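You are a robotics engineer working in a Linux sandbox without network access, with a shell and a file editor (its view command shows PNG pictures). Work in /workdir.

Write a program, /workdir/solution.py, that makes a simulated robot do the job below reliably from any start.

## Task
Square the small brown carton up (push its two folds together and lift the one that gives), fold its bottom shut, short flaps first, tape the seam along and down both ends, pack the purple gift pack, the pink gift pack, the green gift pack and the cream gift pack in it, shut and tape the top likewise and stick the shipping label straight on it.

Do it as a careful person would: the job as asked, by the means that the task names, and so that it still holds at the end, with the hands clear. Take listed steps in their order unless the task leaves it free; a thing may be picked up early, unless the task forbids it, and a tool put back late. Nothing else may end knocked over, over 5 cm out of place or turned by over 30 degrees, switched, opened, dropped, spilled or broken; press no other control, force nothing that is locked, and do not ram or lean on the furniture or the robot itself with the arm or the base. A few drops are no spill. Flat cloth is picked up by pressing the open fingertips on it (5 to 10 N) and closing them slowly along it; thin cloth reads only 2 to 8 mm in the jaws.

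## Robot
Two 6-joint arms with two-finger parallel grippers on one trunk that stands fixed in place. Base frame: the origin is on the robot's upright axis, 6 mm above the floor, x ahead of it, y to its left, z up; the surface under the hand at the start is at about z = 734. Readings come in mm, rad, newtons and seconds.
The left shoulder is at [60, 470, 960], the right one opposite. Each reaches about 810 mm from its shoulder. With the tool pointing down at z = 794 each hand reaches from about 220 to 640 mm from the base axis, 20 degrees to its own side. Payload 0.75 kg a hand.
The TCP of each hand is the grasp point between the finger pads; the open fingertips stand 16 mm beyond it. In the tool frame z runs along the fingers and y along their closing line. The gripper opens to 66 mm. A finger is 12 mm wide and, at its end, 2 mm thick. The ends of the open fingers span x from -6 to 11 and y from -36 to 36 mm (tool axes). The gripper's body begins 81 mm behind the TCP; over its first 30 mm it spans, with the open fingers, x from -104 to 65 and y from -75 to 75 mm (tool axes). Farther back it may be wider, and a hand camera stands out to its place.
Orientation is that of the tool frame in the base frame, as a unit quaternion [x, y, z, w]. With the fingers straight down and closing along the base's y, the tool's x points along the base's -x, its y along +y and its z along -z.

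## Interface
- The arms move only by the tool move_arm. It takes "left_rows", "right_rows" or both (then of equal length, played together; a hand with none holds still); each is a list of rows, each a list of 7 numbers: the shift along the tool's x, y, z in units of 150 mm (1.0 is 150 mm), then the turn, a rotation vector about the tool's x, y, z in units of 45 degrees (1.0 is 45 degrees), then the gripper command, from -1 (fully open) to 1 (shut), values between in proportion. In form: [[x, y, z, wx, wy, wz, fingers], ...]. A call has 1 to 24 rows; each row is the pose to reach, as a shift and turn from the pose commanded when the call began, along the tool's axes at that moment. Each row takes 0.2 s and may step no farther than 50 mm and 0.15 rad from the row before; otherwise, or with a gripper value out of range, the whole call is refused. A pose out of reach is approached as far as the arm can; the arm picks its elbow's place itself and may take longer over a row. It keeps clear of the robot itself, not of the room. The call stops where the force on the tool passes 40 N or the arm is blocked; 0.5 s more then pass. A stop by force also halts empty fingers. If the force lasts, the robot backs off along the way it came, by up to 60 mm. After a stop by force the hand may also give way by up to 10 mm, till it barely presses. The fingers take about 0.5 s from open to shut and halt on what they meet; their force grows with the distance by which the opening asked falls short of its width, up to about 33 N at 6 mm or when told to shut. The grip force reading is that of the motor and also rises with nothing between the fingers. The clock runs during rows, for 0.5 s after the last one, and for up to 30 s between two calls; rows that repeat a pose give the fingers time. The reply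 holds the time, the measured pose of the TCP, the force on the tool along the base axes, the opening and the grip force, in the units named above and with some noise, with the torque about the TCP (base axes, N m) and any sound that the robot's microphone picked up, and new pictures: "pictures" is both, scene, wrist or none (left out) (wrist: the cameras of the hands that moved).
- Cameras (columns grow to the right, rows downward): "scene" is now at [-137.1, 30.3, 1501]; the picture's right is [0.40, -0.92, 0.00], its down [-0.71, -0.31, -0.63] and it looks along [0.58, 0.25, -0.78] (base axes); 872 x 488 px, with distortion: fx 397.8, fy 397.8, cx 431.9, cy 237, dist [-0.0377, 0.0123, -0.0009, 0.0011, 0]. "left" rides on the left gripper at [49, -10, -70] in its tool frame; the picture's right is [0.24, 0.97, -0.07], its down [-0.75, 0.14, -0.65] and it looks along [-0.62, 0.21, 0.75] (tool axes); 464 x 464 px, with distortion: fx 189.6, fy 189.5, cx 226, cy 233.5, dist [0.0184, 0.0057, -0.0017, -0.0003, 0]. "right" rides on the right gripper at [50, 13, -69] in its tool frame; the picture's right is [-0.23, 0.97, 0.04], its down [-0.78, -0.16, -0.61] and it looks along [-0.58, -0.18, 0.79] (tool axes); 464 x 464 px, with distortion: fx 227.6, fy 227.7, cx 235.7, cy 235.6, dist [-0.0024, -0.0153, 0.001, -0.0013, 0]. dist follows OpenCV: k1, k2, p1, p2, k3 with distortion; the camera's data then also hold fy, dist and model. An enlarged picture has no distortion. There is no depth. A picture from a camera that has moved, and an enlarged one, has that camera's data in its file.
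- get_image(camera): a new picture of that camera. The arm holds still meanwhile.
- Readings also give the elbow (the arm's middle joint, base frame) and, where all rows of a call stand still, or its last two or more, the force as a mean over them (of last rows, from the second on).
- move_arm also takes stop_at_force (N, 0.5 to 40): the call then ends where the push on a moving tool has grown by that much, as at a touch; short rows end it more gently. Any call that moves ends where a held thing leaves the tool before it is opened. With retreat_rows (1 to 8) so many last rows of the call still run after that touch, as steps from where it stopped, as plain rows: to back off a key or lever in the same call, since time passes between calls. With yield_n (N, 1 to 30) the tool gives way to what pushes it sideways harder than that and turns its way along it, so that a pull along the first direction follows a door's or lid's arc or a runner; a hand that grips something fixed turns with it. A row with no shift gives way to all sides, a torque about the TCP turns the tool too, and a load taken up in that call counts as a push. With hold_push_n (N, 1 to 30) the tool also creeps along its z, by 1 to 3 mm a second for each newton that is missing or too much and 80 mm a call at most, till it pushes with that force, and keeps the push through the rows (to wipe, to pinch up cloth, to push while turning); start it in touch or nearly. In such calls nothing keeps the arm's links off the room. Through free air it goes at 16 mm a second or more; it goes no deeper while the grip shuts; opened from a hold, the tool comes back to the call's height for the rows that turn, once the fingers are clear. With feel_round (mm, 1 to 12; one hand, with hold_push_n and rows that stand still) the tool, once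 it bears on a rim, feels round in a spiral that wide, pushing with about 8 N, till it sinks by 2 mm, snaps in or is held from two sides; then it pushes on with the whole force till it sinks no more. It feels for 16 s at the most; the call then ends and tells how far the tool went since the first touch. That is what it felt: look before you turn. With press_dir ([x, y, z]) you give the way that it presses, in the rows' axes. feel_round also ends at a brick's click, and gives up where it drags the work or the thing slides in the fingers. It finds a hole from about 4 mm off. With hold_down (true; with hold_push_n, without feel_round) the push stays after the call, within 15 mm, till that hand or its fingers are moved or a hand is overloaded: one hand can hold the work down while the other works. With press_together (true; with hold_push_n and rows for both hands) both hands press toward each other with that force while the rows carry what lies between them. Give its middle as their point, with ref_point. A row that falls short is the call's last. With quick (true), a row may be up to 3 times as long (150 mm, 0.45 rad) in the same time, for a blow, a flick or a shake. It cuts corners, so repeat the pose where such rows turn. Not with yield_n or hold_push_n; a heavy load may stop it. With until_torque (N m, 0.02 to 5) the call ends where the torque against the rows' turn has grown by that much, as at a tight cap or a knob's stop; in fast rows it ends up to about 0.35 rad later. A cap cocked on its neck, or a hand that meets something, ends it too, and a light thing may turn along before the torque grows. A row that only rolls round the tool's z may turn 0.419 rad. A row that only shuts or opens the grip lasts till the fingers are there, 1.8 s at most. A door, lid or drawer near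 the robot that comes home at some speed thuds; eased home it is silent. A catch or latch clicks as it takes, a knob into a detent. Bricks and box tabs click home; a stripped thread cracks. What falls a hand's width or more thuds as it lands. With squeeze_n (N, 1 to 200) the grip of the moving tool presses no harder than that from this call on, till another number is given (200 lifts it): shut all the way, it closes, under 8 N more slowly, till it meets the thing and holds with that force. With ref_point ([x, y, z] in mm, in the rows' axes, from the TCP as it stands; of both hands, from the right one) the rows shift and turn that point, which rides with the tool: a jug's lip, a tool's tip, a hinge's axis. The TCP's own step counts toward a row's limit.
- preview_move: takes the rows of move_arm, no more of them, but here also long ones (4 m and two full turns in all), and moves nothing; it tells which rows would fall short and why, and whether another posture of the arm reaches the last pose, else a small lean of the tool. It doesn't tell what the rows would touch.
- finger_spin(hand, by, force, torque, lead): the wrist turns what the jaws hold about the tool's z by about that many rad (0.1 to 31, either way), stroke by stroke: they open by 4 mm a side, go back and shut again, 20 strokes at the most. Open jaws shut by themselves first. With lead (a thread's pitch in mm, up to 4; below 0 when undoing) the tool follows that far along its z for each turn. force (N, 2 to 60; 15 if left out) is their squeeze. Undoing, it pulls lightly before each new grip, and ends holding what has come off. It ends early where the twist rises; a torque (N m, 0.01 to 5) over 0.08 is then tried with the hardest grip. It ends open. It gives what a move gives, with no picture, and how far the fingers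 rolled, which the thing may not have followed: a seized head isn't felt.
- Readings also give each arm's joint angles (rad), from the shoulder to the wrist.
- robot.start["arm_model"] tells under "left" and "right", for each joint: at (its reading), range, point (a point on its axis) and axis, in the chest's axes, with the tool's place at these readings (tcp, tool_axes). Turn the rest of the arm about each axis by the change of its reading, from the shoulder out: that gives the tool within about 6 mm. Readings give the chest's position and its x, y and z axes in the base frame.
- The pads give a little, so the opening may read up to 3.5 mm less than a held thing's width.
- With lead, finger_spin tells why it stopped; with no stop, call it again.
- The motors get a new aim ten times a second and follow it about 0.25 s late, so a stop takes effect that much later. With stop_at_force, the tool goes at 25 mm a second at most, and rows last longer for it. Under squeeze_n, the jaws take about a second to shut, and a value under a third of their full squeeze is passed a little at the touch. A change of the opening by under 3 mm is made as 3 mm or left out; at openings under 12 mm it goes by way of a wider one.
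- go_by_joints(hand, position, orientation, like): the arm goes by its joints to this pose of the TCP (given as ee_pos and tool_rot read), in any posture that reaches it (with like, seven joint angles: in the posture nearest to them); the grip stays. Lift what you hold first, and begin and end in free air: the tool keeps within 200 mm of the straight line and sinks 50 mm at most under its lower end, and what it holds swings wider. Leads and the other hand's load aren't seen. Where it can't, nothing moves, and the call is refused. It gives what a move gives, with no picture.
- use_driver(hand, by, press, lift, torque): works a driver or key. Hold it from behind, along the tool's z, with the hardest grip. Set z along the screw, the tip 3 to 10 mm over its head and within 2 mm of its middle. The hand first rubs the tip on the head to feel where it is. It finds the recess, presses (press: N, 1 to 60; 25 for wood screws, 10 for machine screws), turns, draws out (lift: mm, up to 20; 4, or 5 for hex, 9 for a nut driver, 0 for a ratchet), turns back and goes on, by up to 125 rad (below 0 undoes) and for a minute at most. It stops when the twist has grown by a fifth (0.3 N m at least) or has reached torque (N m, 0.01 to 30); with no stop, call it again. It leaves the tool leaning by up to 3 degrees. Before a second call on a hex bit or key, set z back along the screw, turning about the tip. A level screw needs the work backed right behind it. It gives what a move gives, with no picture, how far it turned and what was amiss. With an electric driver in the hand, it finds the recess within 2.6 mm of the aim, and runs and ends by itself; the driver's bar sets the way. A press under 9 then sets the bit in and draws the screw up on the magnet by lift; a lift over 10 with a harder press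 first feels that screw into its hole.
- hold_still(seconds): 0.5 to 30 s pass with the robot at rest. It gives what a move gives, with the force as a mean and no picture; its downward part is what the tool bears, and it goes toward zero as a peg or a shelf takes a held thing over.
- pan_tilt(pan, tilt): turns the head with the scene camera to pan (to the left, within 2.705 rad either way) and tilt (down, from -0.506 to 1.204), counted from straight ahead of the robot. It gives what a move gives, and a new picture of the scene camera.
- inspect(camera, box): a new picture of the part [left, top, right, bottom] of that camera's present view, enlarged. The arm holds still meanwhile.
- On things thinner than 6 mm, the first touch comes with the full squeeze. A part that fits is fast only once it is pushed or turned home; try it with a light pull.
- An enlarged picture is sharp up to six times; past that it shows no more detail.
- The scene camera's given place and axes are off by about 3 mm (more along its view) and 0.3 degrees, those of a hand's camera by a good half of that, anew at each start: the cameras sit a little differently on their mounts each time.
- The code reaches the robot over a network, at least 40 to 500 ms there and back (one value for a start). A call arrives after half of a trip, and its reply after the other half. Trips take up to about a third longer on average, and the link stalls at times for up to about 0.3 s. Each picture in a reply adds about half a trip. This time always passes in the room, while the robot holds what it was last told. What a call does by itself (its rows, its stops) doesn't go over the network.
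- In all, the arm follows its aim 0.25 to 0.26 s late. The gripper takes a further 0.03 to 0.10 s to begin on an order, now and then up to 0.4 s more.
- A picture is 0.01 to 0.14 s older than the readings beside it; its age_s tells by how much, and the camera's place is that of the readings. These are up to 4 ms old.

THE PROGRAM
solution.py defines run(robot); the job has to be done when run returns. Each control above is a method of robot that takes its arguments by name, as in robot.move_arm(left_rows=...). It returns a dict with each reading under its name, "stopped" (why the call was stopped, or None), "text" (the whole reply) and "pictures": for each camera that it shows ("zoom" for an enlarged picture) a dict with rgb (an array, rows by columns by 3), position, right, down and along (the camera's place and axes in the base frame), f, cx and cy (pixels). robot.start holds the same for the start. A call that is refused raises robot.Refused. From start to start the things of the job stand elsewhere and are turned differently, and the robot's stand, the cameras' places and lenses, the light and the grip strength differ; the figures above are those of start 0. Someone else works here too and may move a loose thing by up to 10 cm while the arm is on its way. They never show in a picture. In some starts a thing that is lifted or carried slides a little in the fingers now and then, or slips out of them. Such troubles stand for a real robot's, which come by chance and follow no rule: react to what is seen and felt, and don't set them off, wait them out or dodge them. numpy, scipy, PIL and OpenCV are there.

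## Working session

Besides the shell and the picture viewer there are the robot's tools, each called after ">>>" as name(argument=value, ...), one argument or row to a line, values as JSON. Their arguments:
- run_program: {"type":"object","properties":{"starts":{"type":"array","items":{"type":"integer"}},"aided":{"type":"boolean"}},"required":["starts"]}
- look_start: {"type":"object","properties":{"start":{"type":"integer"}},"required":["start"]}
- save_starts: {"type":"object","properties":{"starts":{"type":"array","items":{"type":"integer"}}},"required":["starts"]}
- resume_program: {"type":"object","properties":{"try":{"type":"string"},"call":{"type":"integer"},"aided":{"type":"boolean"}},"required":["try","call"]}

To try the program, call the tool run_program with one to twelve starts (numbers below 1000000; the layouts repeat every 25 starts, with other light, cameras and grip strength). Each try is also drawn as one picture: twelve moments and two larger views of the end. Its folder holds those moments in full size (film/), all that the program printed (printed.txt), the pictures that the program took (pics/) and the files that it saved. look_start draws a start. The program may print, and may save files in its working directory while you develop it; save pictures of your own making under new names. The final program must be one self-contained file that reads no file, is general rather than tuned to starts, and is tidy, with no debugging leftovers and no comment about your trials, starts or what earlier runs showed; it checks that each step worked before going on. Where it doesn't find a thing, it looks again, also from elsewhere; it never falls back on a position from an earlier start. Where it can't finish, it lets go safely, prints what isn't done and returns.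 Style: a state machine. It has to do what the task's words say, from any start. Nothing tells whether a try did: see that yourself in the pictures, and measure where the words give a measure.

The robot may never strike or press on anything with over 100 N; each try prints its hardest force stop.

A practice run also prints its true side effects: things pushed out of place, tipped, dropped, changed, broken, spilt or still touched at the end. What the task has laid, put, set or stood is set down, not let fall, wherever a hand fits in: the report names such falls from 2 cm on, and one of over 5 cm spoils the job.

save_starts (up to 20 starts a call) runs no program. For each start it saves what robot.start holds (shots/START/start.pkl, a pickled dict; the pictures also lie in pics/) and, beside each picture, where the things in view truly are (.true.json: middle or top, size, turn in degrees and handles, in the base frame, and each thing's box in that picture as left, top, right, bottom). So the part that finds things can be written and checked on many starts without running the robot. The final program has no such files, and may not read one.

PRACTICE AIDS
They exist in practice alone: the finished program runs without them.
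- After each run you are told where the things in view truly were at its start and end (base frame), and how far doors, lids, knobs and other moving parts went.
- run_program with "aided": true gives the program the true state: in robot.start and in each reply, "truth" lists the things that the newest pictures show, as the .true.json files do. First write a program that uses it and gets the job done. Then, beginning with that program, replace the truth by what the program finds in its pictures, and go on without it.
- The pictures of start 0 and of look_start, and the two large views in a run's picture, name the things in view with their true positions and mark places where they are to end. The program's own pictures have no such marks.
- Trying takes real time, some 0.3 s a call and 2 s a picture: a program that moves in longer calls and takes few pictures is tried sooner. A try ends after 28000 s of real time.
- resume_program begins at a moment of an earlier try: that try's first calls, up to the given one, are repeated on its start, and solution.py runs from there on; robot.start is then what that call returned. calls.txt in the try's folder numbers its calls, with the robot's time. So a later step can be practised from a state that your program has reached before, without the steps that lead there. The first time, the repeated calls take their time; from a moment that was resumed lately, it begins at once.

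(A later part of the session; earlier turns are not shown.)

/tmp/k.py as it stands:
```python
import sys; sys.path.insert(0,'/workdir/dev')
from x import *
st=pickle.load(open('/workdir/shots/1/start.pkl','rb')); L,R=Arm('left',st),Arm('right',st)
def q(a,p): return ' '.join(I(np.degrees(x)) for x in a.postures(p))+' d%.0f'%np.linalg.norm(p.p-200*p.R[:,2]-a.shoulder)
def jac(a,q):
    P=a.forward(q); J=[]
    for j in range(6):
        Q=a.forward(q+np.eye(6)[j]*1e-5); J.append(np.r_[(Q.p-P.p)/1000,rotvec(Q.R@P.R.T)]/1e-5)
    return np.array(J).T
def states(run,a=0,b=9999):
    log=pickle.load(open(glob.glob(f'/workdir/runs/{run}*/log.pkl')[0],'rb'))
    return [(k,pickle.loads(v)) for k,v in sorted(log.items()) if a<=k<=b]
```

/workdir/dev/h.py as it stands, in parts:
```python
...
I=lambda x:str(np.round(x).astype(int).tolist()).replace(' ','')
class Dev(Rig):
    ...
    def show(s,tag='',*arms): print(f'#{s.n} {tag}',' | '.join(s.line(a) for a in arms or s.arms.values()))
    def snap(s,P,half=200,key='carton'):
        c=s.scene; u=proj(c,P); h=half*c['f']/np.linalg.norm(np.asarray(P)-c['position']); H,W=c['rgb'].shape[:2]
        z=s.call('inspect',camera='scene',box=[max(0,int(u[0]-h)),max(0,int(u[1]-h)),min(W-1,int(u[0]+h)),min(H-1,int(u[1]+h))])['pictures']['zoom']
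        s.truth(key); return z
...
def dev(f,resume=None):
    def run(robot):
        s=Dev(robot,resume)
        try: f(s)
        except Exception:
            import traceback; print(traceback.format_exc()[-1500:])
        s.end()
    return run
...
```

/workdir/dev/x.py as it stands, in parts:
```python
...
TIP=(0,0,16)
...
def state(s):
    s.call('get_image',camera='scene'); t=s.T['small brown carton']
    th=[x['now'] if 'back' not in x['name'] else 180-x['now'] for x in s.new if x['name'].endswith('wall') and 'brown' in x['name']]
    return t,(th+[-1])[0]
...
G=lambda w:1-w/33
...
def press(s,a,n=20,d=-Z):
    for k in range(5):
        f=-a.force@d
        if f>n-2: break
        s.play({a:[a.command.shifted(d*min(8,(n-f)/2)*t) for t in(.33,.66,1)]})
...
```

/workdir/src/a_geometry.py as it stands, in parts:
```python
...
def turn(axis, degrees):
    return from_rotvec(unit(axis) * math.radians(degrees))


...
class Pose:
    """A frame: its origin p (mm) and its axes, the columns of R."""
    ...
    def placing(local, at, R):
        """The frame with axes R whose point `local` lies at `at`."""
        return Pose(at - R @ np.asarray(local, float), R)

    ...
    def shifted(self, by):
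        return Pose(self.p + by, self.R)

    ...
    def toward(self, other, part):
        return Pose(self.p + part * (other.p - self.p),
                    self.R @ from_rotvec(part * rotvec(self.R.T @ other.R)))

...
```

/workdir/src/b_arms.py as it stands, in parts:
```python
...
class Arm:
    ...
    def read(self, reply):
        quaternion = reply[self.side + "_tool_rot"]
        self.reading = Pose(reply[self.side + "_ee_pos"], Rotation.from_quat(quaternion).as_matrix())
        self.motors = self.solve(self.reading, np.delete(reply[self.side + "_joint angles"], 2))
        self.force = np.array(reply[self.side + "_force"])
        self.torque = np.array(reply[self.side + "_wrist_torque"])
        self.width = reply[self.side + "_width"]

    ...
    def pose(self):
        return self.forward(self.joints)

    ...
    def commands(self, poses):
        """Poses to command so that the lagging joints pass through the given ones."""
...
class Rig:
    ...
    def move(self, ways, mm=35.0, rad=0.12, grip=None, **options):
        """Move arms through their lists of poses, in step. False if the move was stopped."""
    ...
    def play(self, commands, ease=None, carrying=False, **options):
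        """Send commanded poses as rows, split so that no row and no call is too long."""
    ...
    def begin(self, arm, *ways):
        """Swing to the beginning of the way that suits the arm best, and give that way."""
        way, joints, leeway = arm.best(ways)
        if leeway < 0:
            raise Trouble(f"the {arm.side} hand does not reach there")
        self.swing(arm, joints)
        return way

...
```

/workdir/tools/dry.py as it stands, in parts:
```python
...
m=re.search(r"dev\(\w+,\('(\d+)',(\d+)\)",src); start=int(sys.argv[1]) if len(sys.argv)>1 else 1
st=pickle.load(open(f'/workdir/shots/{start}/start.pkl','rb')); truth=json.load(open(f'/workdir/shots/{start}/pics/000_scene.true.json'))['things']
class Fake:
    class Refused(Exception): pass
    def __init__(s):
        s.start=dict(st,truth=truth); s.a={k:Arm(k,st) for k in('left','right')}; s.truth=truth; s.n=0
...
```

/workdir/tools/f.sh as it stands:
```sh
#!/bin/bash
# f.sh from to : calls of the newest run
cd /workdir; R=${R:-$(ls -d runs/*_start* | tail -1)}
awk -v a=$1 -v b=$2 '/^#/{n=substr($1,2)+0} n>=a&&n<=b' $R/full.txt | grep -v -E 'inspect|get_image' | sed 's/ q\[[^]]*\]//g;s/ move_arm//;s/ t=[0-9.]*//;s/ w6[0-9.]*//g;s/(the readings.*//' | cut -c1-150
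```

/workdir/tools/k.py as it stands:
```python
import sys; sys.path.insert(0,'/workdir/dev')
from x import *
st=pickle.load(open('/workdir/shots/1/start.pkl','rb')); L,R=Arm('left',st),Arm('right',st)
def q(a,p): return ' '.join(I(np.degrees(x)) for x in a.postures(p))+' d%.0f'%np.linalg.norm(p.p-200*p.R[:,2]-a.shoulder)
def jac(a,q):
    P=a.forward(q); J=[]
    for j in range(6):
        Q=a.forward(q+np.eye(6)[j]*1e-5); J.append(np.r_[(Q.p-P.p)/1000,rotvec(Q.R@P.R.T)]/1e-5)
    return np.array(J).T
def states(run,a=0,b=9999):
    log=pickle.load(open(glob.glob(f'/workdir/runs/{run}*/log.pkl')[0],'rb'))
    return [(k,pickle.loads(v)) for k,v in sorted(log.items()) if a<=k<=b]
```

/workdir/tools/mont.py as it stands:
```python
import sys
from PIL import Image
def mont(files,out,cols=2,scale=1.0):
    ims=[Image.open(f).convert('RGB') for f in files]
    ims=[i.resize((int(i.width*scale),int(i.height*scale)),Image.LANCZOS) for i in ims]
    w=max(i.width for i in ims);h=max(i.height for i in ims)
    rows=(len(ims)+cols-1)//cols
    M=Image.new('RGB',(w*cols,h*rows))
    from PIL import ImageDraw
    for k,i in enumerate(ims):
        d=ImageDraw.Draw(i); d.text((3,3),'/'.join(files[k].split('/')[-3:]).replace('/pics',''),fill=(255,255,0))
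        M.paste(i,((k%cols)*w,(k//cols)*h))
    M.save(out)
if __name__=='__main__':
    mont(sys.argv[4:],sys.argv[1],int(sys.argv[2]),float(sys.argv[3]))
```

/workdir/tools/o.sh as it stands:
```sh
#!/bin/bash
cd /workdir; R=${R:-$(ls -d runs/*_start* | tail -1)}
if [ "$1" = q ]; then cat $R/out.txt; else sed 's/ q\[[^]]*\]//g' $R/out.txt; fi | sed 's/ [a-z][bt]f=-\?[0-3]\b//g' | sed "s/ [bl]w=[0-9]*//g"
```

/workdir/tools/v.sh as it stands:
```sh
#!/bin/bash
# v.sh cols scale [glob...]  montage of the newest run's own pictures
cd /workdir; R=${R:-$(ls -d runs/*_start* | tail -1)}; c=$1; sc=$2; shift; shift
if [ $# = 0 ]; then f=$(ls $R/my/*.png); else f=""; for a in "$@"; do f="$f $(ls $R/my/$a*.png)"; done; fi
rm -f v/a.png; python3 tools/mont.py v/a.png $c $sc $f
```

>>> resume_program(
  try="070_start1",
  call=147,
  aided=true,
)

```text
start 1: the program ran to its end; ended at 307 s after 21 calls; force stops 0; side effects: none; picture: runs/071_start1/film.png
truly, at the start (base frame, mm): small brown carton middle [378.0, 60.0, 737.0], turned -99.0 degrees; purple gift pack middle [364.0, 347.0, 752.0], turned -127.0 degrees; small brown carton inside top [334.0, 67.0, 824.0], turned -99.0 degrees; pink gift pack middle [479.0, 327.0, 752.0], turned -82.0 degrees; green gift pack middle [597.0, 325.0, 752.0], turned -115.0 degrees; cream gift pack middle [710.0, 328.0, 752.0], turned -96.0 degrees; shipping label middle [672.0, -265.0, 811.0], turned -93.0 degrees; small brown carton back wall middle [352.0, -108.0, 747.0], turned to 178.0 degrees (shut 90.0, open 0.0); small brown carton back bottom flap middle [260.0, -94.0, 747.0], turned to 0.0 degrees (shut 90.0, open 0.0); small brown carton back top flap middle [445.0, -122.0, 747.0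], turned to 0.0 degrees (shut 90.0, open 0.0); small brown carton left wall middle [383.0, 95.0, 744.0], turned to 2.0 degrees (shut 90.0, open 0.0); small brown carton front bottom flap middle [285.0, 74.0, 737.0], turned to 0.0 degrees (shut 90.0, open 0.0); small brown carton front top flap middle [471.0, 46.0, 737.0], turned to 0.0 degrees (shut 90.0, open 0.0); small brown carton left bottom flap middle [294.0, 108.0, 744.0], turned to 0.0 degrees (shut 90.0, open 0.0); small brown carton left top flap middle [472.0, 81.0, 744.0], turned to 0.0 degrees (shut 90.0, open 0.0); red tape gun middle [443.0, -438.0, 765.0], turned 4.0 degrees
truly, at the end (base frame, mm): small brown carton middle [356.0, -99.0, 872.0], turned -24.0 degrees; purple gift pack middle [364.0, 347.0, 752.0], turned -127.0 degrees; small brown carton inside top [392.0, -20.0, 917.0], turned -24.0 degrees; pink gift pack middle [479.0, 327.0, 752.0], turned -82.0 degrees; green gift pack middle [597.0, 325.0, 752.0], turned -115.0 degrees; cream gift pack middle [710.0, 328.0, 752.0], turned -96.0 degrees; shipping label middle [672.0, -265.0, 811.0], turned -93.0 degrees; small brown carton back wall middle [434.0, 56.0, 872.0], turned to 92.3 degrees (shut 90.0, open 0.0); small brown carton back bottom flap middle [416.0, 17.0, 923.0], turned to 90.0 degrees (shut 90.0, open 0.0); small brown carton front bottom flap middle [374.0, -60.0, 923.0], turned to 90.1 degrees (shut 90.0, open 0.0); small brown carton back top flap middle [434.0, 55.0, 778.0], turned to 0.6 degrees (shut 90.0, open 0.0); small brown carton front top flap middle [356.0, -99.0, 778.0], turned to 0.5 degrees (shut 90.0, open 0.0); small brown carton right bottom flap middle [467.0, -53.0, 919.0], turned to 89.9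 degrees (shut 90.0, open 0.0); small brown carton left bottom flap middle [323.0, 9.0, 919.0], turned to 89.9 degrees (shut 90.0, open 0.0); small brown carton left wall middle [284.0, 29.0, 872.0], turned to 87.7 degrees (shut 90.0, open 0.0); small brown carton right wall middle [506.0, -72.0, 872.0], turned to 87.7 degrees (shut 90.0, open 0.0)
truly, parts that move: small brown carton back wall turns from 90 (shut) to 0 (open) degrees: 178 at the start, 92.3 to 178 on the way, 92.3 at the end; small brown carton back bottom flap turns from 90 (shut) to 0 (open) degrees: 0 at the start, 0 to 90.1 on the way, 90 at the end; small brown carton back top flap turns from 90 (shut) to 0 (open) degrees: 0 at the start, -0.4 to 0.6 on the way, 0.6 at the end; small brown carton left wall turns from 90 (shut) to 0 (open) degrees: 2 at the start, 2 to 87.7 on the way, 87.7 at the end; small brown carton front bottom flap turns from 90 (shut) to 0 (open) degrees: 0 at the start, 0 to 90.3 on the way, 90.1 at the end; small brown carton front top flap turns from 90 (shut) to 0 (open) degrees: 0 at the start, 0 to 1.9 on the way, 0.5 at the end; small brown carton left bottom flap turns from 90 (shut) to 0 (open) degrees: 0 at the start, 0 to 90 on the way, 89.9 at the end; small brown carton left top flap turns from 90 (shut) to 0 (open) degrees: 0 at the start, 0 to 0 on the way, -0 at the end
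```

```bash
cd /workdir; tools/o.sh; tools/v.sh 4 0.42
```

```text
2 3 181.3 | -1 4 177.6 | -4 8 177.3 | -7 12 177.2 | 9 176.8 #156 TRUTH [ [356,-99,872] yaw -24.0 tilt 90] bbf=90 fbf=90 lbf=90 rbf=90 rw=88
7 178.1 #158 TRUTH [ [356,-99,872] yaw -25.0 tilt 90] bbf=90 fbf=90 lbf=90 rbf=90 rw=88
9 178.1 #160 TRUTH [ [356,-99,872] yaw -25.0 tilt 90] bbf=90 fbf=90 lbf=90 rbf=90 rw=88
7 178.0 #162 TRUTH [ [356,-98,872] yaw -25.0 tilt 90] bbf=90 fbf=90 lbf=90 rbf=90 rw=88
6 176.7 #164 TRUTH [ [357,-97,872] yaw -25.0 tilt 90] bbf=90 fbf=90 lbf=90 rbf=90 rw=88
8 176.9 #166 TRUTH [ [356,-99,872] yaw -24.0 tilt 90] bbf=90 fbf=90 lbf=90 rbf=90
#168 TRUTH [ [356,-99,872] yaw -24.0 tilt 90] bbf=90 fbf=90 lbf=90 rbf=90 rw=88
```

View /workdir/v/a.png

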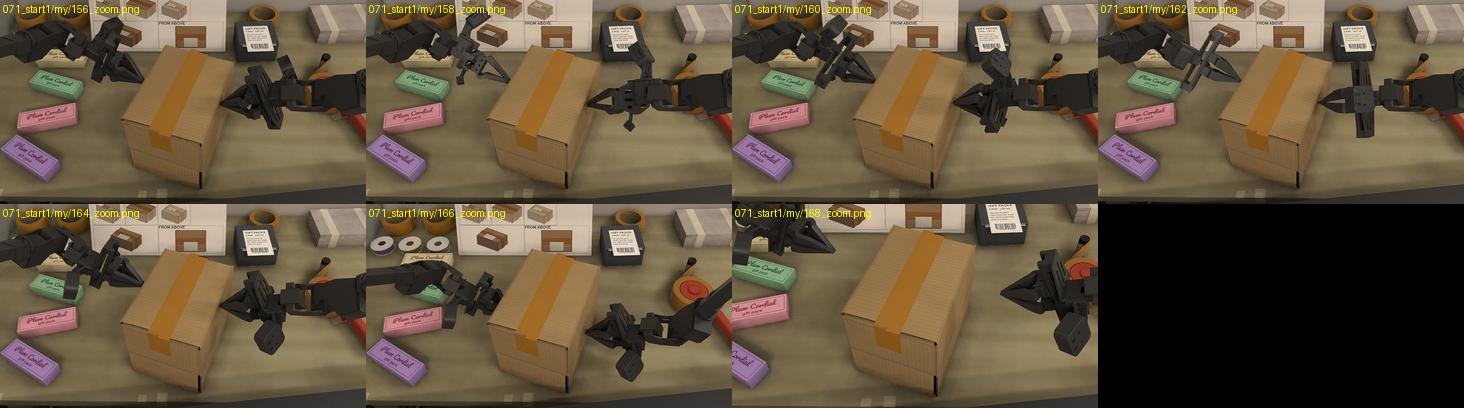

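```bash
cd /workdir; python3 tools/mont.py v/a.png 2 0.6 runs/070_start1/my/147_zoom.png runs/071_start1/my/168_zoom.png; tools/f.sh 150 158; sed -n '128,140p' runs/071_start1/calls.txt | cut -c1-200
```

```text
#150 l p[441,80,844] e[-20,-33,-65] F[-5,2,2] w0.0 r p[344,-129,847] e[16,33,-61] F[-1,-2,3] w0.0
#151 l p[438,69,845] e[-6,-7,-5] F[-2,3,-1] w0.0 r p[348,-121,847] e[1,5,-5] F[-3,-3,2] w0.0
#152 l p[439,68,847] e[-5,3,-18] F[-1,2,-2] w0.0 r p[350,-118,846] e[-1,-1,-4] F[-5,-4,2] w0.0
#153 l p[440,69,847] e[-3,6,-26] F[10,2,-4] w0.0 r p[351,-117,844] e[-3,-2,-7] F[-6,-8,4] w0.0
#154 l p[442,70,846] e[3,9,-26] F[11,5,-3] w0.0 r p[355,-117,845] e[-1,-6,-8] F[-7,-14,2] w0.0
#155 l p[441,70,917] e[7,14,47] F[3,7,-4] w0.0 r p[353,-115,913] e[-7,-7,57] F[-4,-9,-5] w0.0
#157 l p[442,71,917] e[6,11,-31] F[6,5,-1] w0.0 r p[352,-115,914] e[-4,-6,-26] F[-2,-6,-3] w0.0
128 227.5 s move_arm
129 227.8 s inspect
130 230.9 s move_arm
131 231.2 s inspect
132 235.3 s move_arm
133 235.6 s inspect
134 240.2 s move_arm
135 240.5 s inspect
136 246.3 s move_arm
137 248.3 s move_arm
138 248.6 s inspect
139 252.0 s move_arm
140 257.6 s move_arm
```

View /workdir/v/a.png

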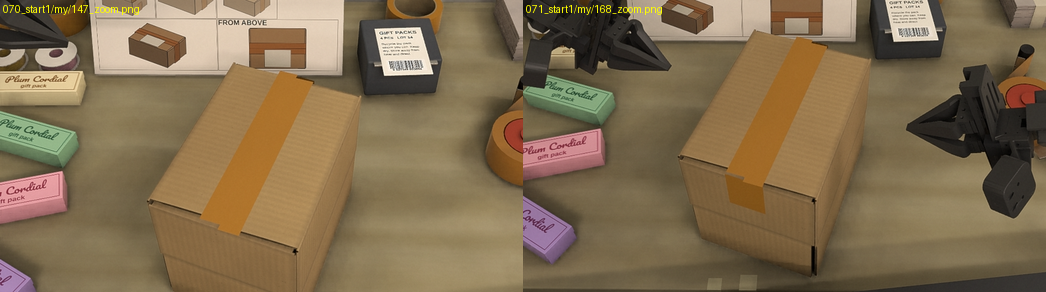

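```bash
cd /workdir; cat > solution.py <<'E'
import sys; sys.path.insert(0,'/workdir/dev')
from x import *
def f(s):
    L,R=s.left,s.right; F,th=s.m['F']; V=F.R[:,0]; c=F@vec(0,0,-25); K={L:1,R:-1}
    def P(a,out,h,roll):
        z=-K[a]*V*cos(tilt)-Z*sin(tilt)
        return Pose.placing((2,0,16),c+K[a]*V*(88.5+out)+Z*h,turn(z,K[a]*(roll-90))@aim(z,x=-Z))
    tilt=25
    for a in K: s.begin(a,[P(a,50,60,0),P(a,0,0,0)]+[P(a,0,75,r) for r in(0,90,180)]+[P(a,0,-25,180)])
    for tilt,w,roll,n in((25,0,0,25),(25,0,90,25),(25,60,90,25),(0,0,0,25),(0,36,0,25),(0,36,0,14)):
        s.move({a:P(a,12,0,roll) for a in K},grip=G(w),mm=20); s.move({a:P(a,0,0,roll) for a in K},mm=3)
        for k in range(8):
            s.play({a:[a.command.shifted(-K[a]*V*d) for d in(2,4,5)] for a in K}); f=(L.force-R.force)@V/2
            if f>n: break
        d0=(L.pose@TIP-R.pose@TIP)@V
        s.play({a:[a.command.shifted(Z*d) for d in range(5,55,5)] for a in K}); print(tilt,w,roll,k,'f %.0f %.0f d %.1f %.1f dz %.0f %.0f'%(f,(L.force-R.force)@V/2,d0,(L.pose@TIP-R.pose@TIP)@V,(L.pose@TIP-c)[2],(R.pose@TIP-c)[2]),end=' '); s.snap(c+Z*40,230)
        s.play({a:[a.command.shifted(-Z*d) for d in range(5,55,5)] for a in K}); s.play({a:[a.command.shifted(K[a]*V*d*(k+1)) for d in(2,4,5)] for a in K})
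        s.move({a:P(a,15,0,roll) for a in K})
run=dev(f,('070',147))
E
python3 tools/dry.py
```

```text
dry ok
```

>>> resume_program(
  try="070_start1",
  call=147,
  aided=true,
)

```text
start 1: the program ran to its end; ended at 386 s after 69 calls; force stops 0; side effects: the hand isn't clear of order carton; picture: runs/072_start1/film.png
truly, at the start (base frame, mm): small brown carton middle [378.0, 60.0, 737.0], turned -99.0 degrees; purple gift pack middle [364.0, 347.0, 752.0], turned -127.0 degrees; small brown carton inside top [334.0, 67.0, 824.0], turned -99.0 degrees; pink gift pack middle [479.0, 327.0, 752.0], turned -82.0 degrees; green gift pack middle [597.0, 325.0, 752.0], turned -115.0 degrees; cream gift pack middle [710.0, 328.0, 752.0], turned -96.0 degrees; shipping label middle [672.0, -265.0, 811.0], turned -93.0 degrees; small brown carton back wall middle [352.0, -108.0, 747.0], turned to 178.0 degrees (shut 90.0, open 0.0); small brown carton back bottom flap middle [260.0, -94.0, 747.0], turned to 0.0 degrees (shut 90.0, open 0.0); small brown carton back top flap middle [445.0, -122.0, 747.0], turned to 0.0 degrees (shut 90.0, open 0.0); small brown carton left wall middle [383.0, 95.0, 744.0], turned to 2.0 degrees (shut 90.0, open 0.0); small brown carton front bottom flap middle [285.0, 74.0, 737.0], turned to 0.0 degrees (shut 90.0, open 0.0); small brown carton front top flap middle [471.0, 46.0, 737.0], turned to 0.0 degrees (shut 90.0, open 0.0); small brown carton left bottom flap middle [294.0, 108.0, 744.0], turned to 0.0 degrees (shut 90.0, open 0.0); small brown carton left top flap middle [472.0, 81.0, 744.0], turned to 0.0 degrees (shut 90.0, open 0.0); red tape gun middle [443.0, -438.0, 765.0], turned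 4.0 degrees
truly, at the end (base frame, mm): small brown carton middle [358.0, -99.0, 872.0], turned -26.0 degrees; purple gift pack middle [364.0, 347.0, 752.0], turned -127.0 degrees; small brown carton inside top [396.0, -21.0, 917.0], turned -26.0 degrees; pink gift pack middle [479.0, 327.0, 752.0], turned -82.0 degrees; green gift pack middle [597.0, 325.0, 752.0], turned -115.0 degrees; cream gift pack middle [710.0, 328.0, 752.0], turned -96.0 degrees; shipping label middle [672.0, -265.0, 811.0], turned -93.0 degrees; small brown carton back wall middle [440.0, 54.0, 872.0], turned to 92.3 degrees (shut 90.0, open 0.0); small brown carton back top flap middle [440.0, 53.0, 778.0], turned to 1.2 degrees (shut 90.0, open 0.0); small brown carton front top flap middle [358.0, -100.0, 778.0], turned to -0.6 degrees (shut 90.0, open 0.0); small brown carton front bottom flap middle [377.0, -61.0, 923.0], turned to 90.0 degrees (shut 90.0, open 0.0); small brown carton back bottom flap middle [421.0, 15.0, 923.0], turned to 89.9 degrees (shut 90.0, open 0.0); small brown carton left bottom flap middle [328.0, 10.0, 919.0], turned to 89.7 degrees (shut 90.0, open 0.0); small brown carton right bottom flap middle [471.0, -56.0, 919.0], turned to 89.7 degrees (shut 90.0, open 0.0); small brown carton left wall middle [290.0, 31.0, 872.0], turned to 87.7 degrees (shut 90.0, open 0.0); small brown carton left top flap middle [290.0, 31.0, 782.0], turned to -0.0 degrees (shut 90.0, open 0.0)
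truly, parts that move: small brown carton back wall turns from 90 (shut) to 0 (open) degrees: 178 at the start, 92.3 to 178 on the way, 92.3 at the end; small brown carton back bottom flap turns from 90 (shut) to 0 (open) degrees: 0 at the start, 0 to 90.1 on the way, 89.9 at the end; small brown carton back top flap turns from 90 (shut) to 0 (open) degrees: 0 at the start, -0.4 to 1.9 on the way, 1.2 at the end; small brown carton left wall turns from 90 (shut) to 0 (open) degrees: 2 at the start, 2 to 87.7 on the way, 87.7 at the end; small brown carton front bottom flap turns from 90 (shut) to 0 (open) degrees: 0 at the start, 0 to 90.2 on the way, 90 at the end; small brown carton front top flap turns from 90 (shut) to 0 (open) degrees: 0 at the start, -1.5 to 1.3 on the way, -0.6 at the end; small brown carton left bottom flap turns from 90 (shut) to 0 (open) degrees: 0 at the start, 0 to 89.9 on the way, 89.7 at the end; small brown carton left top flap turns from 90 (shut) to 0 (open) degrees: 0 at the start, 0 to 0 on the way, -0 at the end
```

```bash
cd /workdir; tools/o.sh | sed 's/ .bf=90//g'
```

```text
25 0 0 4 f 27 19 d 177.1 172.8 dz 44 6 #158 TRUTH [ [355,-101,899] yaw -27.0 tilt 79] rw=88
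25 0 90 4 f 27 19 d 178.3 174.9 dz 46 14 #170 TRUTH [ [357,-90,871] yaw -29.0 tilt 82] rw=88
25 60 90 4 f 28 22 d 178.9 177.6 dz 40 10 #182 TRUTH [ [357,-93,871] yaw -25.0 tilt 82] rw=88
0 0 0 3 f 27 22 d 179.0 178.0 dz 24 32 #193 TRUTH [ [369,-89,906] yaw -26.0 tilt 93] rw=88
0 36 0 3 f 27 23 d 179.0 178.4 dz 31 36 #204 TRUTH [ [372,-92,908] yaw -26.0 tilt 92] rw=88
0 36 0 1 f 17 15 d 178.6 178.8 dz 33 32 #213 TRUTH [ [364,-97,905] yaw -26.0 tilt 90] rw=88
```

```bash
cd /workdir; cat >> dev/x.py <<'E'
def track(ways,mm,rad):
    tr={a:[] for a in ways}; ways={a:[a.pose]+w for a,w in ways.items()}; marks=[]
    for leg in range(len(next(iter(ways.values())))-1):
        n=max(1,math.ceil((np.array([w[leg].gap(w[leg+1]) for w in ways.values()])/(mm,rad)).max()))
        for a,w in ways.items(): tr[a]+=[w[leg].toward(w[leg+1],(k+1)/n) for k in range(n)]
        marks.append(len(tr[a]))
    C={a:a.commands(t) for a,t in tr.items()}
    return [{a:C[a][i:j] for a in C} for i,j in zip([0]+marks,marks)]
def flip(s,tilt=28,bite=20,w=60):
    L,R=s.left,s.right; F,th=s.m['F']; V=F.R[:,0]; c=F@vec(0,0,-20); K={L:1,R:-1}
    def P(a,out,h,roll):
        t=tilt*cos(roll); z=-K[a]*V*cos(t)-Z*sin(t)
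        return Pose.placing((0,0,16),c+K[a]*V*(89+out)+Z*h,turn(V,-roll)@aim(z,x=Z))
    for a in K: s.begin(a,[P(a,50,60,0),P(a,0,0,0)]+[P(a,0,75,r) for r in(0,45,90,135,180)]+[P(a,0,-45,180)])
    s.move({a:P(a,12,0,0) for a in K},grip=G(w),mm=20); s.show()
    W=[(-bite,0,0),(-bite,70,0)]+[(-bite,70,r) for r in range(30,181,30)]+[(-bite,-46,180)]
    for part in track({a:[P(a,*x) for x in W] for a in K},10,.1):
        assert s.play(part); print('%.0f %.1f'%((L.force-R.force)@V/2,(L.pose@TIP-R.pose@TIP)@V),I(F.R.T@(L.pose@TIP-c)),I(F.R.T@(R.pose@TIP-c)),end=' '); s.snap(c+Z*40,230)
    s.move({a:[P(a,30,-44,180),P(a,70,100,180)] for a in K},mm=10); s.snap(c,200)
E
cat > solution.py <<'E'
import sys; sys.path.insert(0,'/workdir/dev')
from x import *
def f(s):
    flip(s)
run=dev(f,('070',147))
E
V=1 python3 tools/dry.py | head -5
```

```text
Traceback (most recent call last):
  File "/workdir/dev/h.py", line 55, in run
    try: f(s)
         ~^^^
  File "solution.py", line 4, in f
```

```bash
cd /workdir; python3 - <<'E'
exec(open('tools/k.py').read())
F=Pose((391,-21,872),turn(Z,65)); V=F.R[:,0]; c=F@vec(0,0,-20); K={L:1,R:-1}; tilt=28
def P(a,out,h,roll,sg):
    t=tilt*cos(roll); z=-K[a]*V*cos(t)-Z*sin(t)
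    return Pose.placing((0,0,16),c+K[a]*V*(89+out)+Z*h,turn(V,-roll)@aim(z,x=Z*sg))
for a in K:
    for r,h in((0,0),(45,70),(90,70),(135,70),(180,-45)): print(a.side,r,q(a,P(a,0,h,r,1)))
E
```

```text
left 0 [28,47,77,68,73,60] [28,47,77,-112,-73,-120] d508
left 45 [27,36,94,89,69,5] [27,36,94,-91,-69,-175] d456
left 90 [25,51,77,90,90,-37] [25,51,77,-90,-90,143] d509
left 135 [26,55,56,72,97,-67] [26,55,56,-108,-97,113] d560
left 180 [28,52,76,69,71,-124] [28,52,76,-111,-71,56] d511
right 0 [43,20,134,147,39,16] [43,20,134,-33,-39,-164] d289
right 45 [52,13,140,-178,49,-48] [52,13,140,2,-49,132] d262
right 90 [41,24,139,155,74,-83] [41,24,139,-25,-74,97] d268
right 135 [33,17,131,122,56,-106] [33,17,131,-58,-56,74] d302
right 180 [43,29,133,152,46,-171] [43,29,133,-28,-46,9] d294
```

```bash
cd /workdir; sed -i 's/turn(V,-roll)@aim(z,x=Z))/turn(V,roll)@aim(z,x=Z))/' dev/x.py; V=1 python3 tools/dry.py | head -3
```

```text
dry ok
#150  l p[442,78,860] e[0,0,0] F[0,0,0] w60.0 q[27,47,76,-113,-73,-120] | r p[345,-125,862] e[0,0,0] F[0,0,0] w60.0 q[41,19,136,-34,-41,-165]
```

>>> resume_program(
  try="070_start1",
  call=147,
  aided=true,
)

```text
start 1: the program ran to its end; ended at 304 s after 20 calls; force stops 1, the hardest at 42 N; side effects: order carton back top is still touched; order carton front top is still touched; picture: runs/073_start1/film.png
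truly, at the start (base frame, mm): small brown carton middle [378.0, 60.0, 737.0], turned -99.0 degrees; purple gift pack middle [364.0, 347.0, 752.0], turned -127.0 degrees; small brown carton inside top [334.0, 67.0, 824.0], turned -99.0 degrees; pink gift pack middle [479.0, 327.0, 752.0], turned -82.0 degrees; green gift pack middle [597.0, 325.0, 752.0], turned -115.0 degrees; cream gift pack middle [710.0, 328.0, 752.0], turned -96.0 degrees; shipping label middle [672.0, -265.0, 811.0], turned -93.0 degrees; small brown carton back wall middle [352.0, -108.0, 747.0], turned to 178.0 degrees (shut 90.0, open 0.0); small brown carton back bottom flap middle [260.0, -94.0, 747.0], turned to 0.0 degrees (shut 90.0, open 0.0); small brown carton back top flap middle [445.0, -122.0, 747.0], turned to 0.0 degrees (shut 90.0, open 0.0); small brown carton left wall middle [383.0, 95.0, 744.0], turned to 2.0 degrees (shut 90.0, open 0.0); small brown carton front bottom flap middle [285.0, 74.0, 737.0], turned to 0.0 degrees (shut 90.0, open 0.0); small brown carton front top flap middle [471.0, 46.0, 737.0], turned to 0.0 degrees (shut 90.0, open 0.0); small brown carton left bottom flap middle [294.0, 108.0, 744.0], turned to 0.0 degrees (shut 90.0, open 0.0); small brown carton left top flap middle [472.0, 81.0, 744.0], turned to 0.0 degrees (shut 90.0, open 0.0); red tape gun middle [443.0, -438.0, 765.0], turned 4.0 degrees
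truly, at the end (base frame, mm): small brown carton middle [363.0, -89.0, 872.0], turned -24.0 degrees; purple gift pack middle [364.0, 347.0, 752.0], turned -127.0 degrees; small brown carton inside top [399.0, -10.0, 917.0], turned -24.0 degrees; pink gift pack middle [479.0, 327.0, 752.0], turned -82.0 degrees; green gift pack middle [597.0, 325.0, 752.0], turned -115.0 degrees; cream gift pack middle [710.0, 328.0, 752.0], turned -96.0 degrees; shipping label middle [672.0, -265.0, 811.0], turned -93.0 degrees; small brown carton back wall middle [440.0, 66.0, 872.0], turned to 92.3 degrees (shut 90.0, open 0.0); small brown carton front top flap middle [362.0, -91.0, 778.0], turned to -2.7 degrees (shut 90.0, open 0.0); small brown carton back top flap middle [439.0, 64.0, 778.0], turned to 3.2 degrees (shut 90.0, open 0.0); small brown carton back bottom flap middle [423.0, 27.0, 923.0], turned to 90.0 degrees (shut 90.0, open 0.0); small brown carton front bottom flap middle [380.0, -50.0, 923.0], turned to 90.1 degrees (shut 90.0, open 0.0); small brown carton right bottom flap middle [474.0, -43.0, 919.0], turned to 89.9 degrees (shut 90.0, open 0.0); small brown carton right wall middle [512.0, -62.0, 872.0], turned to 87.8 degrees (shut 90.0, open 0.0); small brown carton left bottom flap middle [329.0, 20.0, 919.0], turned to 89.9 degrees (shut 90.0, open 0.0); small brown carton left top flap middle [291.0, 39.0, 782.0], turned to -0.0 degrees (shut 90.0, open 0.0)
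truly, parts that move: small brown carton back wall turns from 90 (shut) to 0 (open) degrees: 178 at the start, 92.2 to 178 on the way, 92.3 at the end; small brown carton back bottom flap turns from 90 (shut) to 0 (open) degrees: 0 at the start, 0 to 90.1 on the way, 90 at the end; small brown carton back top flap turns from 90 (shut) to 0 (open) degrees: 0 at the start, -0.4 to 3.2 on the way, 3.2 at the end; small brown carton left wall turns from 90 (shut) to 0 (open) degrees: 2 at the start, 2 to 87.8 on the way, 87.8 at the end; small brown carton front bottom flap turns from 90 (shut) to 0 (open) degrees: 0 at the start, 0 to 90.2 on the way, 90.1 at the end; small brown carton front top flap turns from 90 (shut) to 0 (open) degrees: 0 at the start, -2.7 to 1.2 on the way, -2.7 at the end; small brown carton left bottom flap turns from 90 (shut) to 0 (open) degrees: 0 at the start, 0 to 89.9 on the way, 89.9 at the end; small brown carton left top flap turns from 90 (shut) to 0 (open) degrees: 0 at the start, 0 to 0 on the way, -0 at the end
```

```bash
cd /workdir; tools/o.sh | sed 's/ .bf=90//g'; tools/v.sh 5 0.35
```

```text
#150  l p[439,81,854] e[-4,4,-6] F[-5,3,2] w59.9 | r p[343,-128,857] e[-3,-4,-5] F[-3,-2,4] w59.6
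28 186.2 [102,-12,-6] [-85,-2,-20] #152 TRUTH [ [357,-96,872] yaw -25.0 tilt 87] rw=88
24 185.8 [103,-11,63] [-83,-5,49] #154 TRUTH [ [360,-90,872] yaw -24.0 tilt 87] rw=88
26 186.6 [108,-11,61] [-79,-1,59] #156 TRUTH [ [360,-89,881] yaw -25.0 tilt 89] rw=88
22 180.9 [106,-12,64] [-75,-2,65] #158 TRUTH [ [371,-92,894] yaw -23.0 tilt 92] rw=88
17 177.4 [106,-16,70] [-72,-4,71] #160 TRUTH [ [383,-95,900] yaw -23.0 tilt 90] rw=88
16 178.1 [104,-16,65] [-74,-4,63] #162 TRUTH [ [386,-98,897] yaw -21.0 tilt 89] rw=88
18 177.5 [100,-11,62] [-77,-4,56] #164 TRUTH [ [359,-92,872] yaw -25.0 tilt 90] rw=88
20 179.9 [103,-10,60] [-77,-4,62] #166 TRUTH [ [359,-90,872] yaw -25.0 tilt 90] rw=88
#167   !! ['stopped in row 12 (right hand): the force on the tool passed its limit at 42 N (the readings are from after the stop); the commanded pose is now the measured one']
Traceback (most recent call last):
  File "/workdir/dev/h.py", line 55, in run
    try: f(s)
         ~^^^
  File "solution.py", line 4, in f
    flip(s)
    ~~~~^^^
  File "/workdir/dev/x.py", line 592, in flip
    assert s.play(part); print('%.0f %.1f'%((L.force-R.force)@V/2,(L.pose@TIP-R.pose@TIP)@V),I(F.R.T@(L.pose@TIP-c)),I(F.R.T@(R.pose@TIP-c)),end=' '); s.snap(c+Z*40,230)
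           ~~~~~~^^^^^^
AssertionError
```

View /workdir/v/a.png

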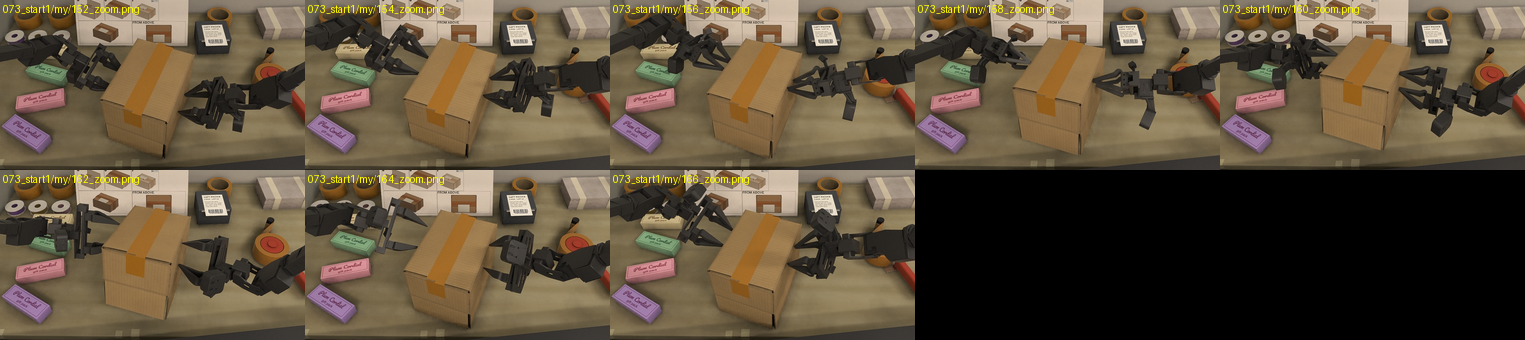

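```bash
cd /workdir
cat tools/lay.py
```

```text
exec(open('/workdir/tools/k.py').read())
ims=[]
for k in range(12):
    c=pickle.load(open(f'/workdir/shots/{k}/start.pkl','rb'))['pictures']['scene']; T={t['name']:t for t in json.load(open(f'/workdir/shots/{k}/pics/000_scene.true.json'))['things']}
    v=View(c); z=T['small brown carton']['centre'][2]-1.5; sc=.42
    ys,xs=np.meshgrid(np.arange(580,-560,-1/sc),np.arange(800,120,-1/sc)); im=v.at(v.pixels(np.stack([xs,ys,0*xs+z],-1)),c['rgb']).copy()
    px=lambda P:np.array([[(580-p[1])*sc,(800-p[0])*sc] for p in P]).astype(np.int32)
    box=lambda F,a,b,col:cv2.polylines(im,[px(F@[(a,b,0),(a,-b,0),(-a,-b,0),(-a,b,0)])],True,col,1)
    box(level(408,-55,0),124,89,(0,255,255)); box(level(400,-35,0,25),124,89,(0,255,0))
    if 'red tape gun' in T:
        t=T['red tape gun']; K=level(*t['centre'],t['yaw']); cv2.circle(im,tuple(map(int,px([K@(37,10,0)])[0])),int(53*sc),(255,0,255)); cv2.polylines(im,[px(K@[(-150,-19,0),(0,-19,0),(150,-49,0)])],False,(255,0,255),2)
    if 'shipping label' in T: t=T['shipping label']; box(level(*t['centre'],t['yaw']+90)@Pose((25,0,0)),59,60,(255,255,0))
    cv2.putText(im,str(k),(3,14),0,.5,(255,255,0)); ims.append(im)
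tile(ims,4)
```

```bash
cd /workdir; sed -i 's/box(level(408,-55,0),124,89,(0,255,255)); box(level(400,-35,0,25),124,89,(0,255,0))/S=level(395,-25,0,-25); box(S,124,89,(0,255,255)); [box(S@Pose((0,k*198,0)),35,13,(0,255,0)) for k in(1,-1)]/' tools/lay.py; python3 tools/lay.py
```

```text
(no output)
```

View /workdir/v/a.png

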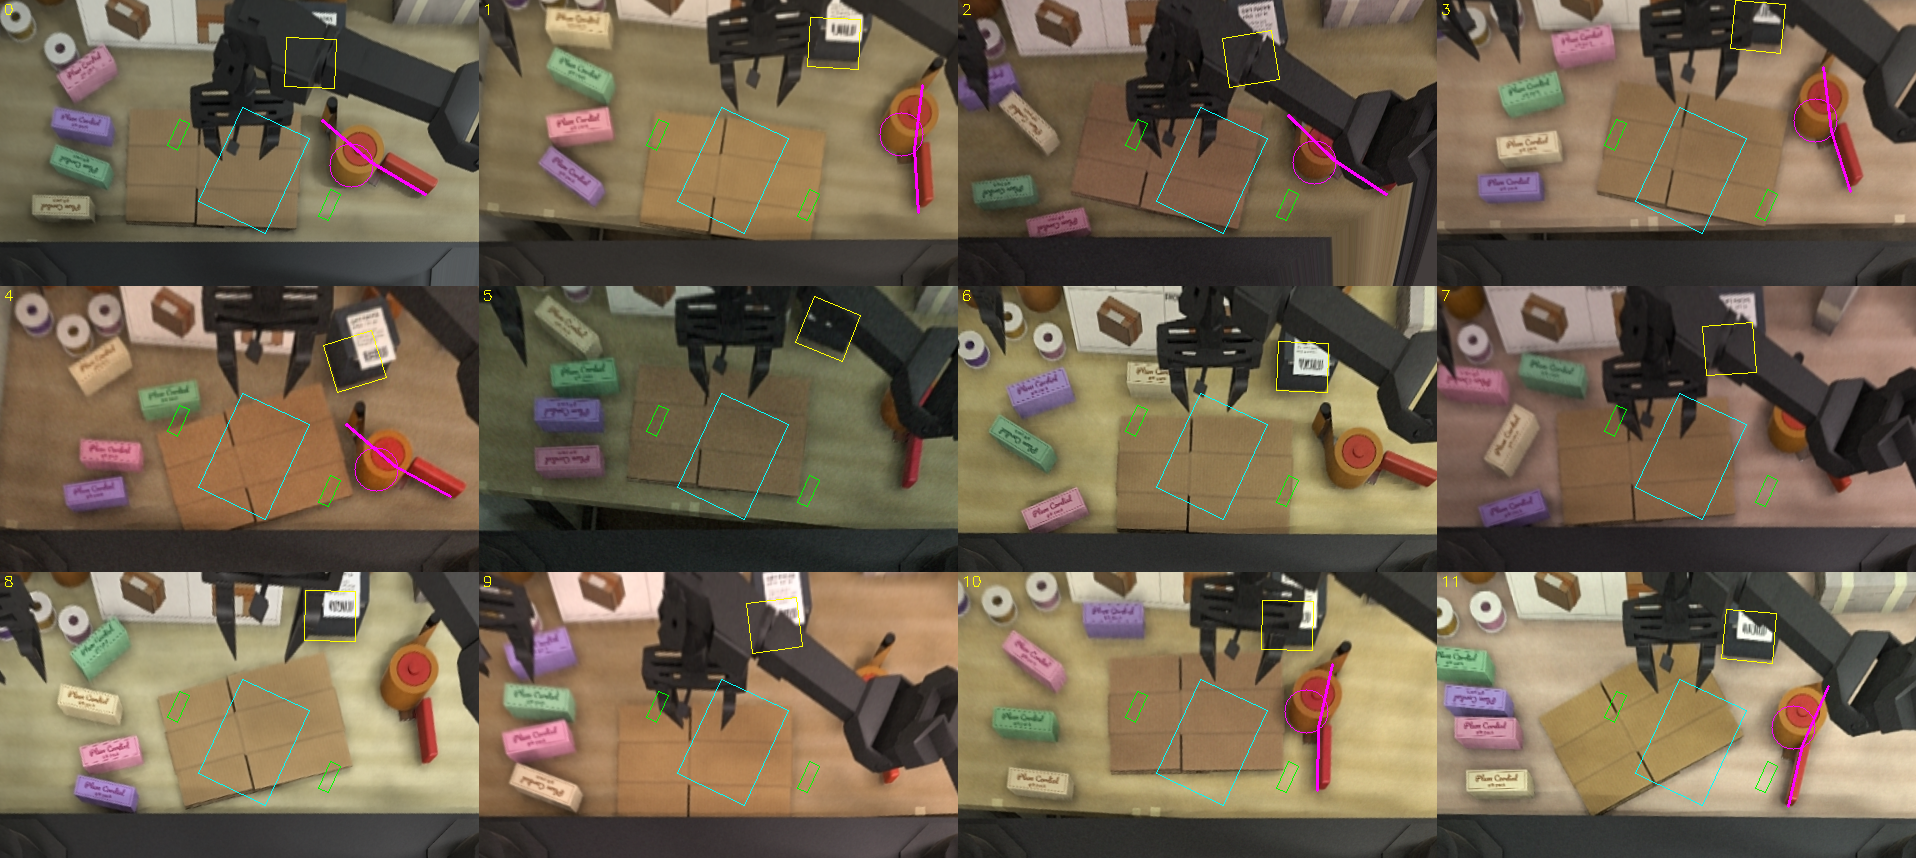

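```bash
cd /workdir; cat > solution.py <<'E'
import sys; sys.path.insert(0,'/workdir/dev')
from x import *
def f(s):
    L,R=s.left,s.right; F,th=s.m['F']; V=F.R[:,0]; c=F@vec(0,0,52.3); k=1
    pos=lambda:vec(*state(s)[0]['centre'])
    p0=pos()
    for roll in (0,45,90,135,180):
        P=lambda t,h:Pose.placing((2,0,16),c+Z*h,aim(-Z*cos(t)-V*sin(t),x=V)@turn(Z,roll))
        s.begin(L,[P(10,40),P(40,0)]); o=[]
        for t in (8,16,24,34):
            s.move({L:[P(t,10),P(t,-4)]},grip=SHUT,mm=6); press(s,L,16); a=L.pose@TIP
            s.play({L:[L.command.shifted(k*V*d) for d in range(5,45,5)]}); b=L.pose@TIP; p1=pos(); o.append('%d: %.0f/%.0f h%.0f'%(t,(p1-p0)@V*k,(b-a)@V*k,(L.pose@(2,0,16)-c)[2]))
            c=c+p1-p0; p0=p1; k=-np.sign((c-F.p)@V+.1); s.play({L:[L.command.toward(L.reading,1)]}); s.move({L:L.pose.shifted(Z*15)})
        print(roll,*o,sep=' | ')
run=dev(f,('070',147))
E
python3 tools/dry.py
```

```text
Traceback (most recent call last):
  File "/workdir/dev/h.py", line 55, in run
    try: f(s)
         ~^^^
  File "solution.py", line 9, in f
    s.begin(L,[P(10,40),P(40,0)]); o=[]
    ~~~~~~~^^^^^^^^^^^^^^^^^^^^^^
  File "/workdir/src/b_arms.py", line 215, in begin
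    raise Trouble(f"the {arm.side} hand does not reach there")
h.Trouble: the left hand does not reach there
```

>>> resume_program(
  try="070_start1",
  call=147,
  aided=true,
)

```text
start 1: the program ran to its end; ended at 270 s after 1 calls; force stops 0; side effects: none; picture: runs/074_start1/film.png
truly, at the start (base frame, mm): small brown carton middle [378.0, 60.0, 737.0], turned -99.0 degrees; purple gift pack middle [364.0, 347.0, 752.0], turned -127.0 degrees; small brown carton inside top [334.0, 67.0, 824.0], turned -99.0 degrees; pink gift pack middle [479.0, 327.0, 752.0], turned -82.0 degrees; green gift pack middle [597.0, 325.0, 752.0], turned -115.0 degrees; cream gift pack middle [710.0, 328.0, 752.0], turned -96.0 degrees; shipping label middle [672.0, -265.0, 811.0], turned -93.0 degrees; small brown carton back wall middle [352.0, -108.0, 747.0], turned to 178.0 degrees (shut 90.0, open 0.0); small brown carton back bottom flap middle [260.0, -94.0, 747.0], turned to 0.0 degrees (shut 90.0, open 0.0); small brown carton back top flap middle [445.0, -122.0, 747.0], turned to 0.0 degrees (shut 90.0, open 0.0); small brown carton left wall middle [383.0, 95.0, 744.0], turned to 2.0 degrees (shut 90.0, open 0.0); small brown carton front bottom flap middle [285.0, 74.0, 737.0], turned to 0.0 degrees (shut 90.0, open 0.0); small brown carton front top flap middle [471.0, 46.0, 737.0], turned to 0.0 degrees (shut 90.0, open 0.0); small brown carton left bottom flap middle [294.0, 108.0, 744.0], turned to 0.0 degrees (shut 90.0, open 0.0); small brown carton left top flap middle [472.0, 81.0, 744.0], turned to 0.0 degrees (shut 90.0, open 0.0); red tape gun middle [443.0, -438.0, 765.0], turned 4.0 degrees
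truly, at the end (base frame, mm): small brown carton middle [354.0, -100.0, 872.0], turned -25.0 degrees; purple gift pack middle [364.0, 347.0, 752.0], turned -127.0 degrees; small brown carton inside top [391.0, -22.0, 917.0], turned -25.0 degrees; pink gift pack middle [479.0, 327.0, 752.0], turned -82.0 degrees; green gift pack middle [597.0, 325.0, 752.0], turned -115.0 degrees; cream gift pack middle [710.0, 328.0, 752.0], turned -96.0 degrees; shipping label middle [672.0, -265.0, 811.0], turned -93.0 degrees; red tape gun middle [446.0, -433.0, 765.0], turned 12.0 degrees; small brown carton back bottom flap middle [416.0, 15.0, 923.0], turned to 90.1 degrees (shut 90.0, open 0.0); small brown carton back wall middle [434.0, 54.0, 872.0], turned to 92.3 degrees (shut 90.0, open 0.0); small brown carton left bottom flap middle [322.0, 9.0, 919.0], turned to 89.9 degrees (shut 90.0, open 0.0); small brown carton left wall middle [284.0, 29.0, 872.0], turned to 87.7 degrees (shut 90.0, open 0.0); small brown carton right bottom flap middle [466.0, -56.0, 919.0], turned to 89.9 degrees (shut 90.0, open 0.0); small brown carton front bottom flap middle [372.0, -61.0, 923.0], turned to 90.2 degrees (shut 90.0, open 0.0); white liner pad middle [453.0, -720.0, 748.0], turned -91.0 degrees; small brown carton back top flap middle [434.0, 54.0, 778.0], turned to -0.4 degrees (shut 90.0, open 0.0)
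truly, parts that move: small brown carton back wall turns from 90 (shut) to 0 (open) degrees: 178 at the start, 92.3 to 178 on the way, 92.3 at the end; small brown carton back bottom flap turns from 90 (shut) to 0 (open) degrees: 0 at the start, 0 to 90.1 on the way, 90.1 at the end; small brown carton back top flap turns from 90 (shut) to 0 (open) degrees: 0 at the start, -0.4 to 0 on the way, -0.4 at the end; small brown carton left wall turns from 90 (shut) to 0 (open) degrees: 2 at the start, 2 to 87.7 on the way, 87.7 at the end; small brown carton front bottom flap turns from 90 (shut) to 0 (open) degrees: 0 at the start, 0 to 90.2 on the way, 90.2 at the end; small brown carton front top flap turns from 90 (shut) to 0 (open) degrees: 0 at the start, 0 to 0 on the way, 0 at the end; small brown carton left bottom flap turns from 90 (shut) to 0 (open) degrees: 0 at the start, 0 to 89.9 on the way, 89.9 at the end; small brown carton left top flap turns from 90 (shut) to 0 (open) degrees: 0 at the start, 0 to 0 on the way, 0 at the end
```

```bash
cd /workdir; tools/o.sh
```

```text
Traceback (most recent call last):
  File "/workdir/dev/h.py", line 55, in run
    try: f(s)
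         ~^^^
  File "solution.py", line 9, in f
    s.begin(L,[P(10,40),P(40,0)]); o=[]
    ~~~~~~~^^^^^^^^^^^^^^^^^^^^^^
  File "/workdir/src/b_arms.py", line 215, in begin
    raise Trouble(f"the {arm.side} hand does not reach there")
h.Trouble: the left hand does not reach there
```

```bash
cd /workdir; sed -i 's/L,R=s.left,s.right; F,th=s.m\[.F.\]; V=F.R\[:,0\]; c=F@vec(0,0,52.3)/R,L=s.left,s.right; F,th=s.m["F"]; V=-F.R[:,0]; c=F@vec(-30,0,52.3); c0=c/; s/(c-F.p)@V+.1/(c-c0)@V-.1/' solution.py; python3 tools/dry.py
```

```text
dry ok
```

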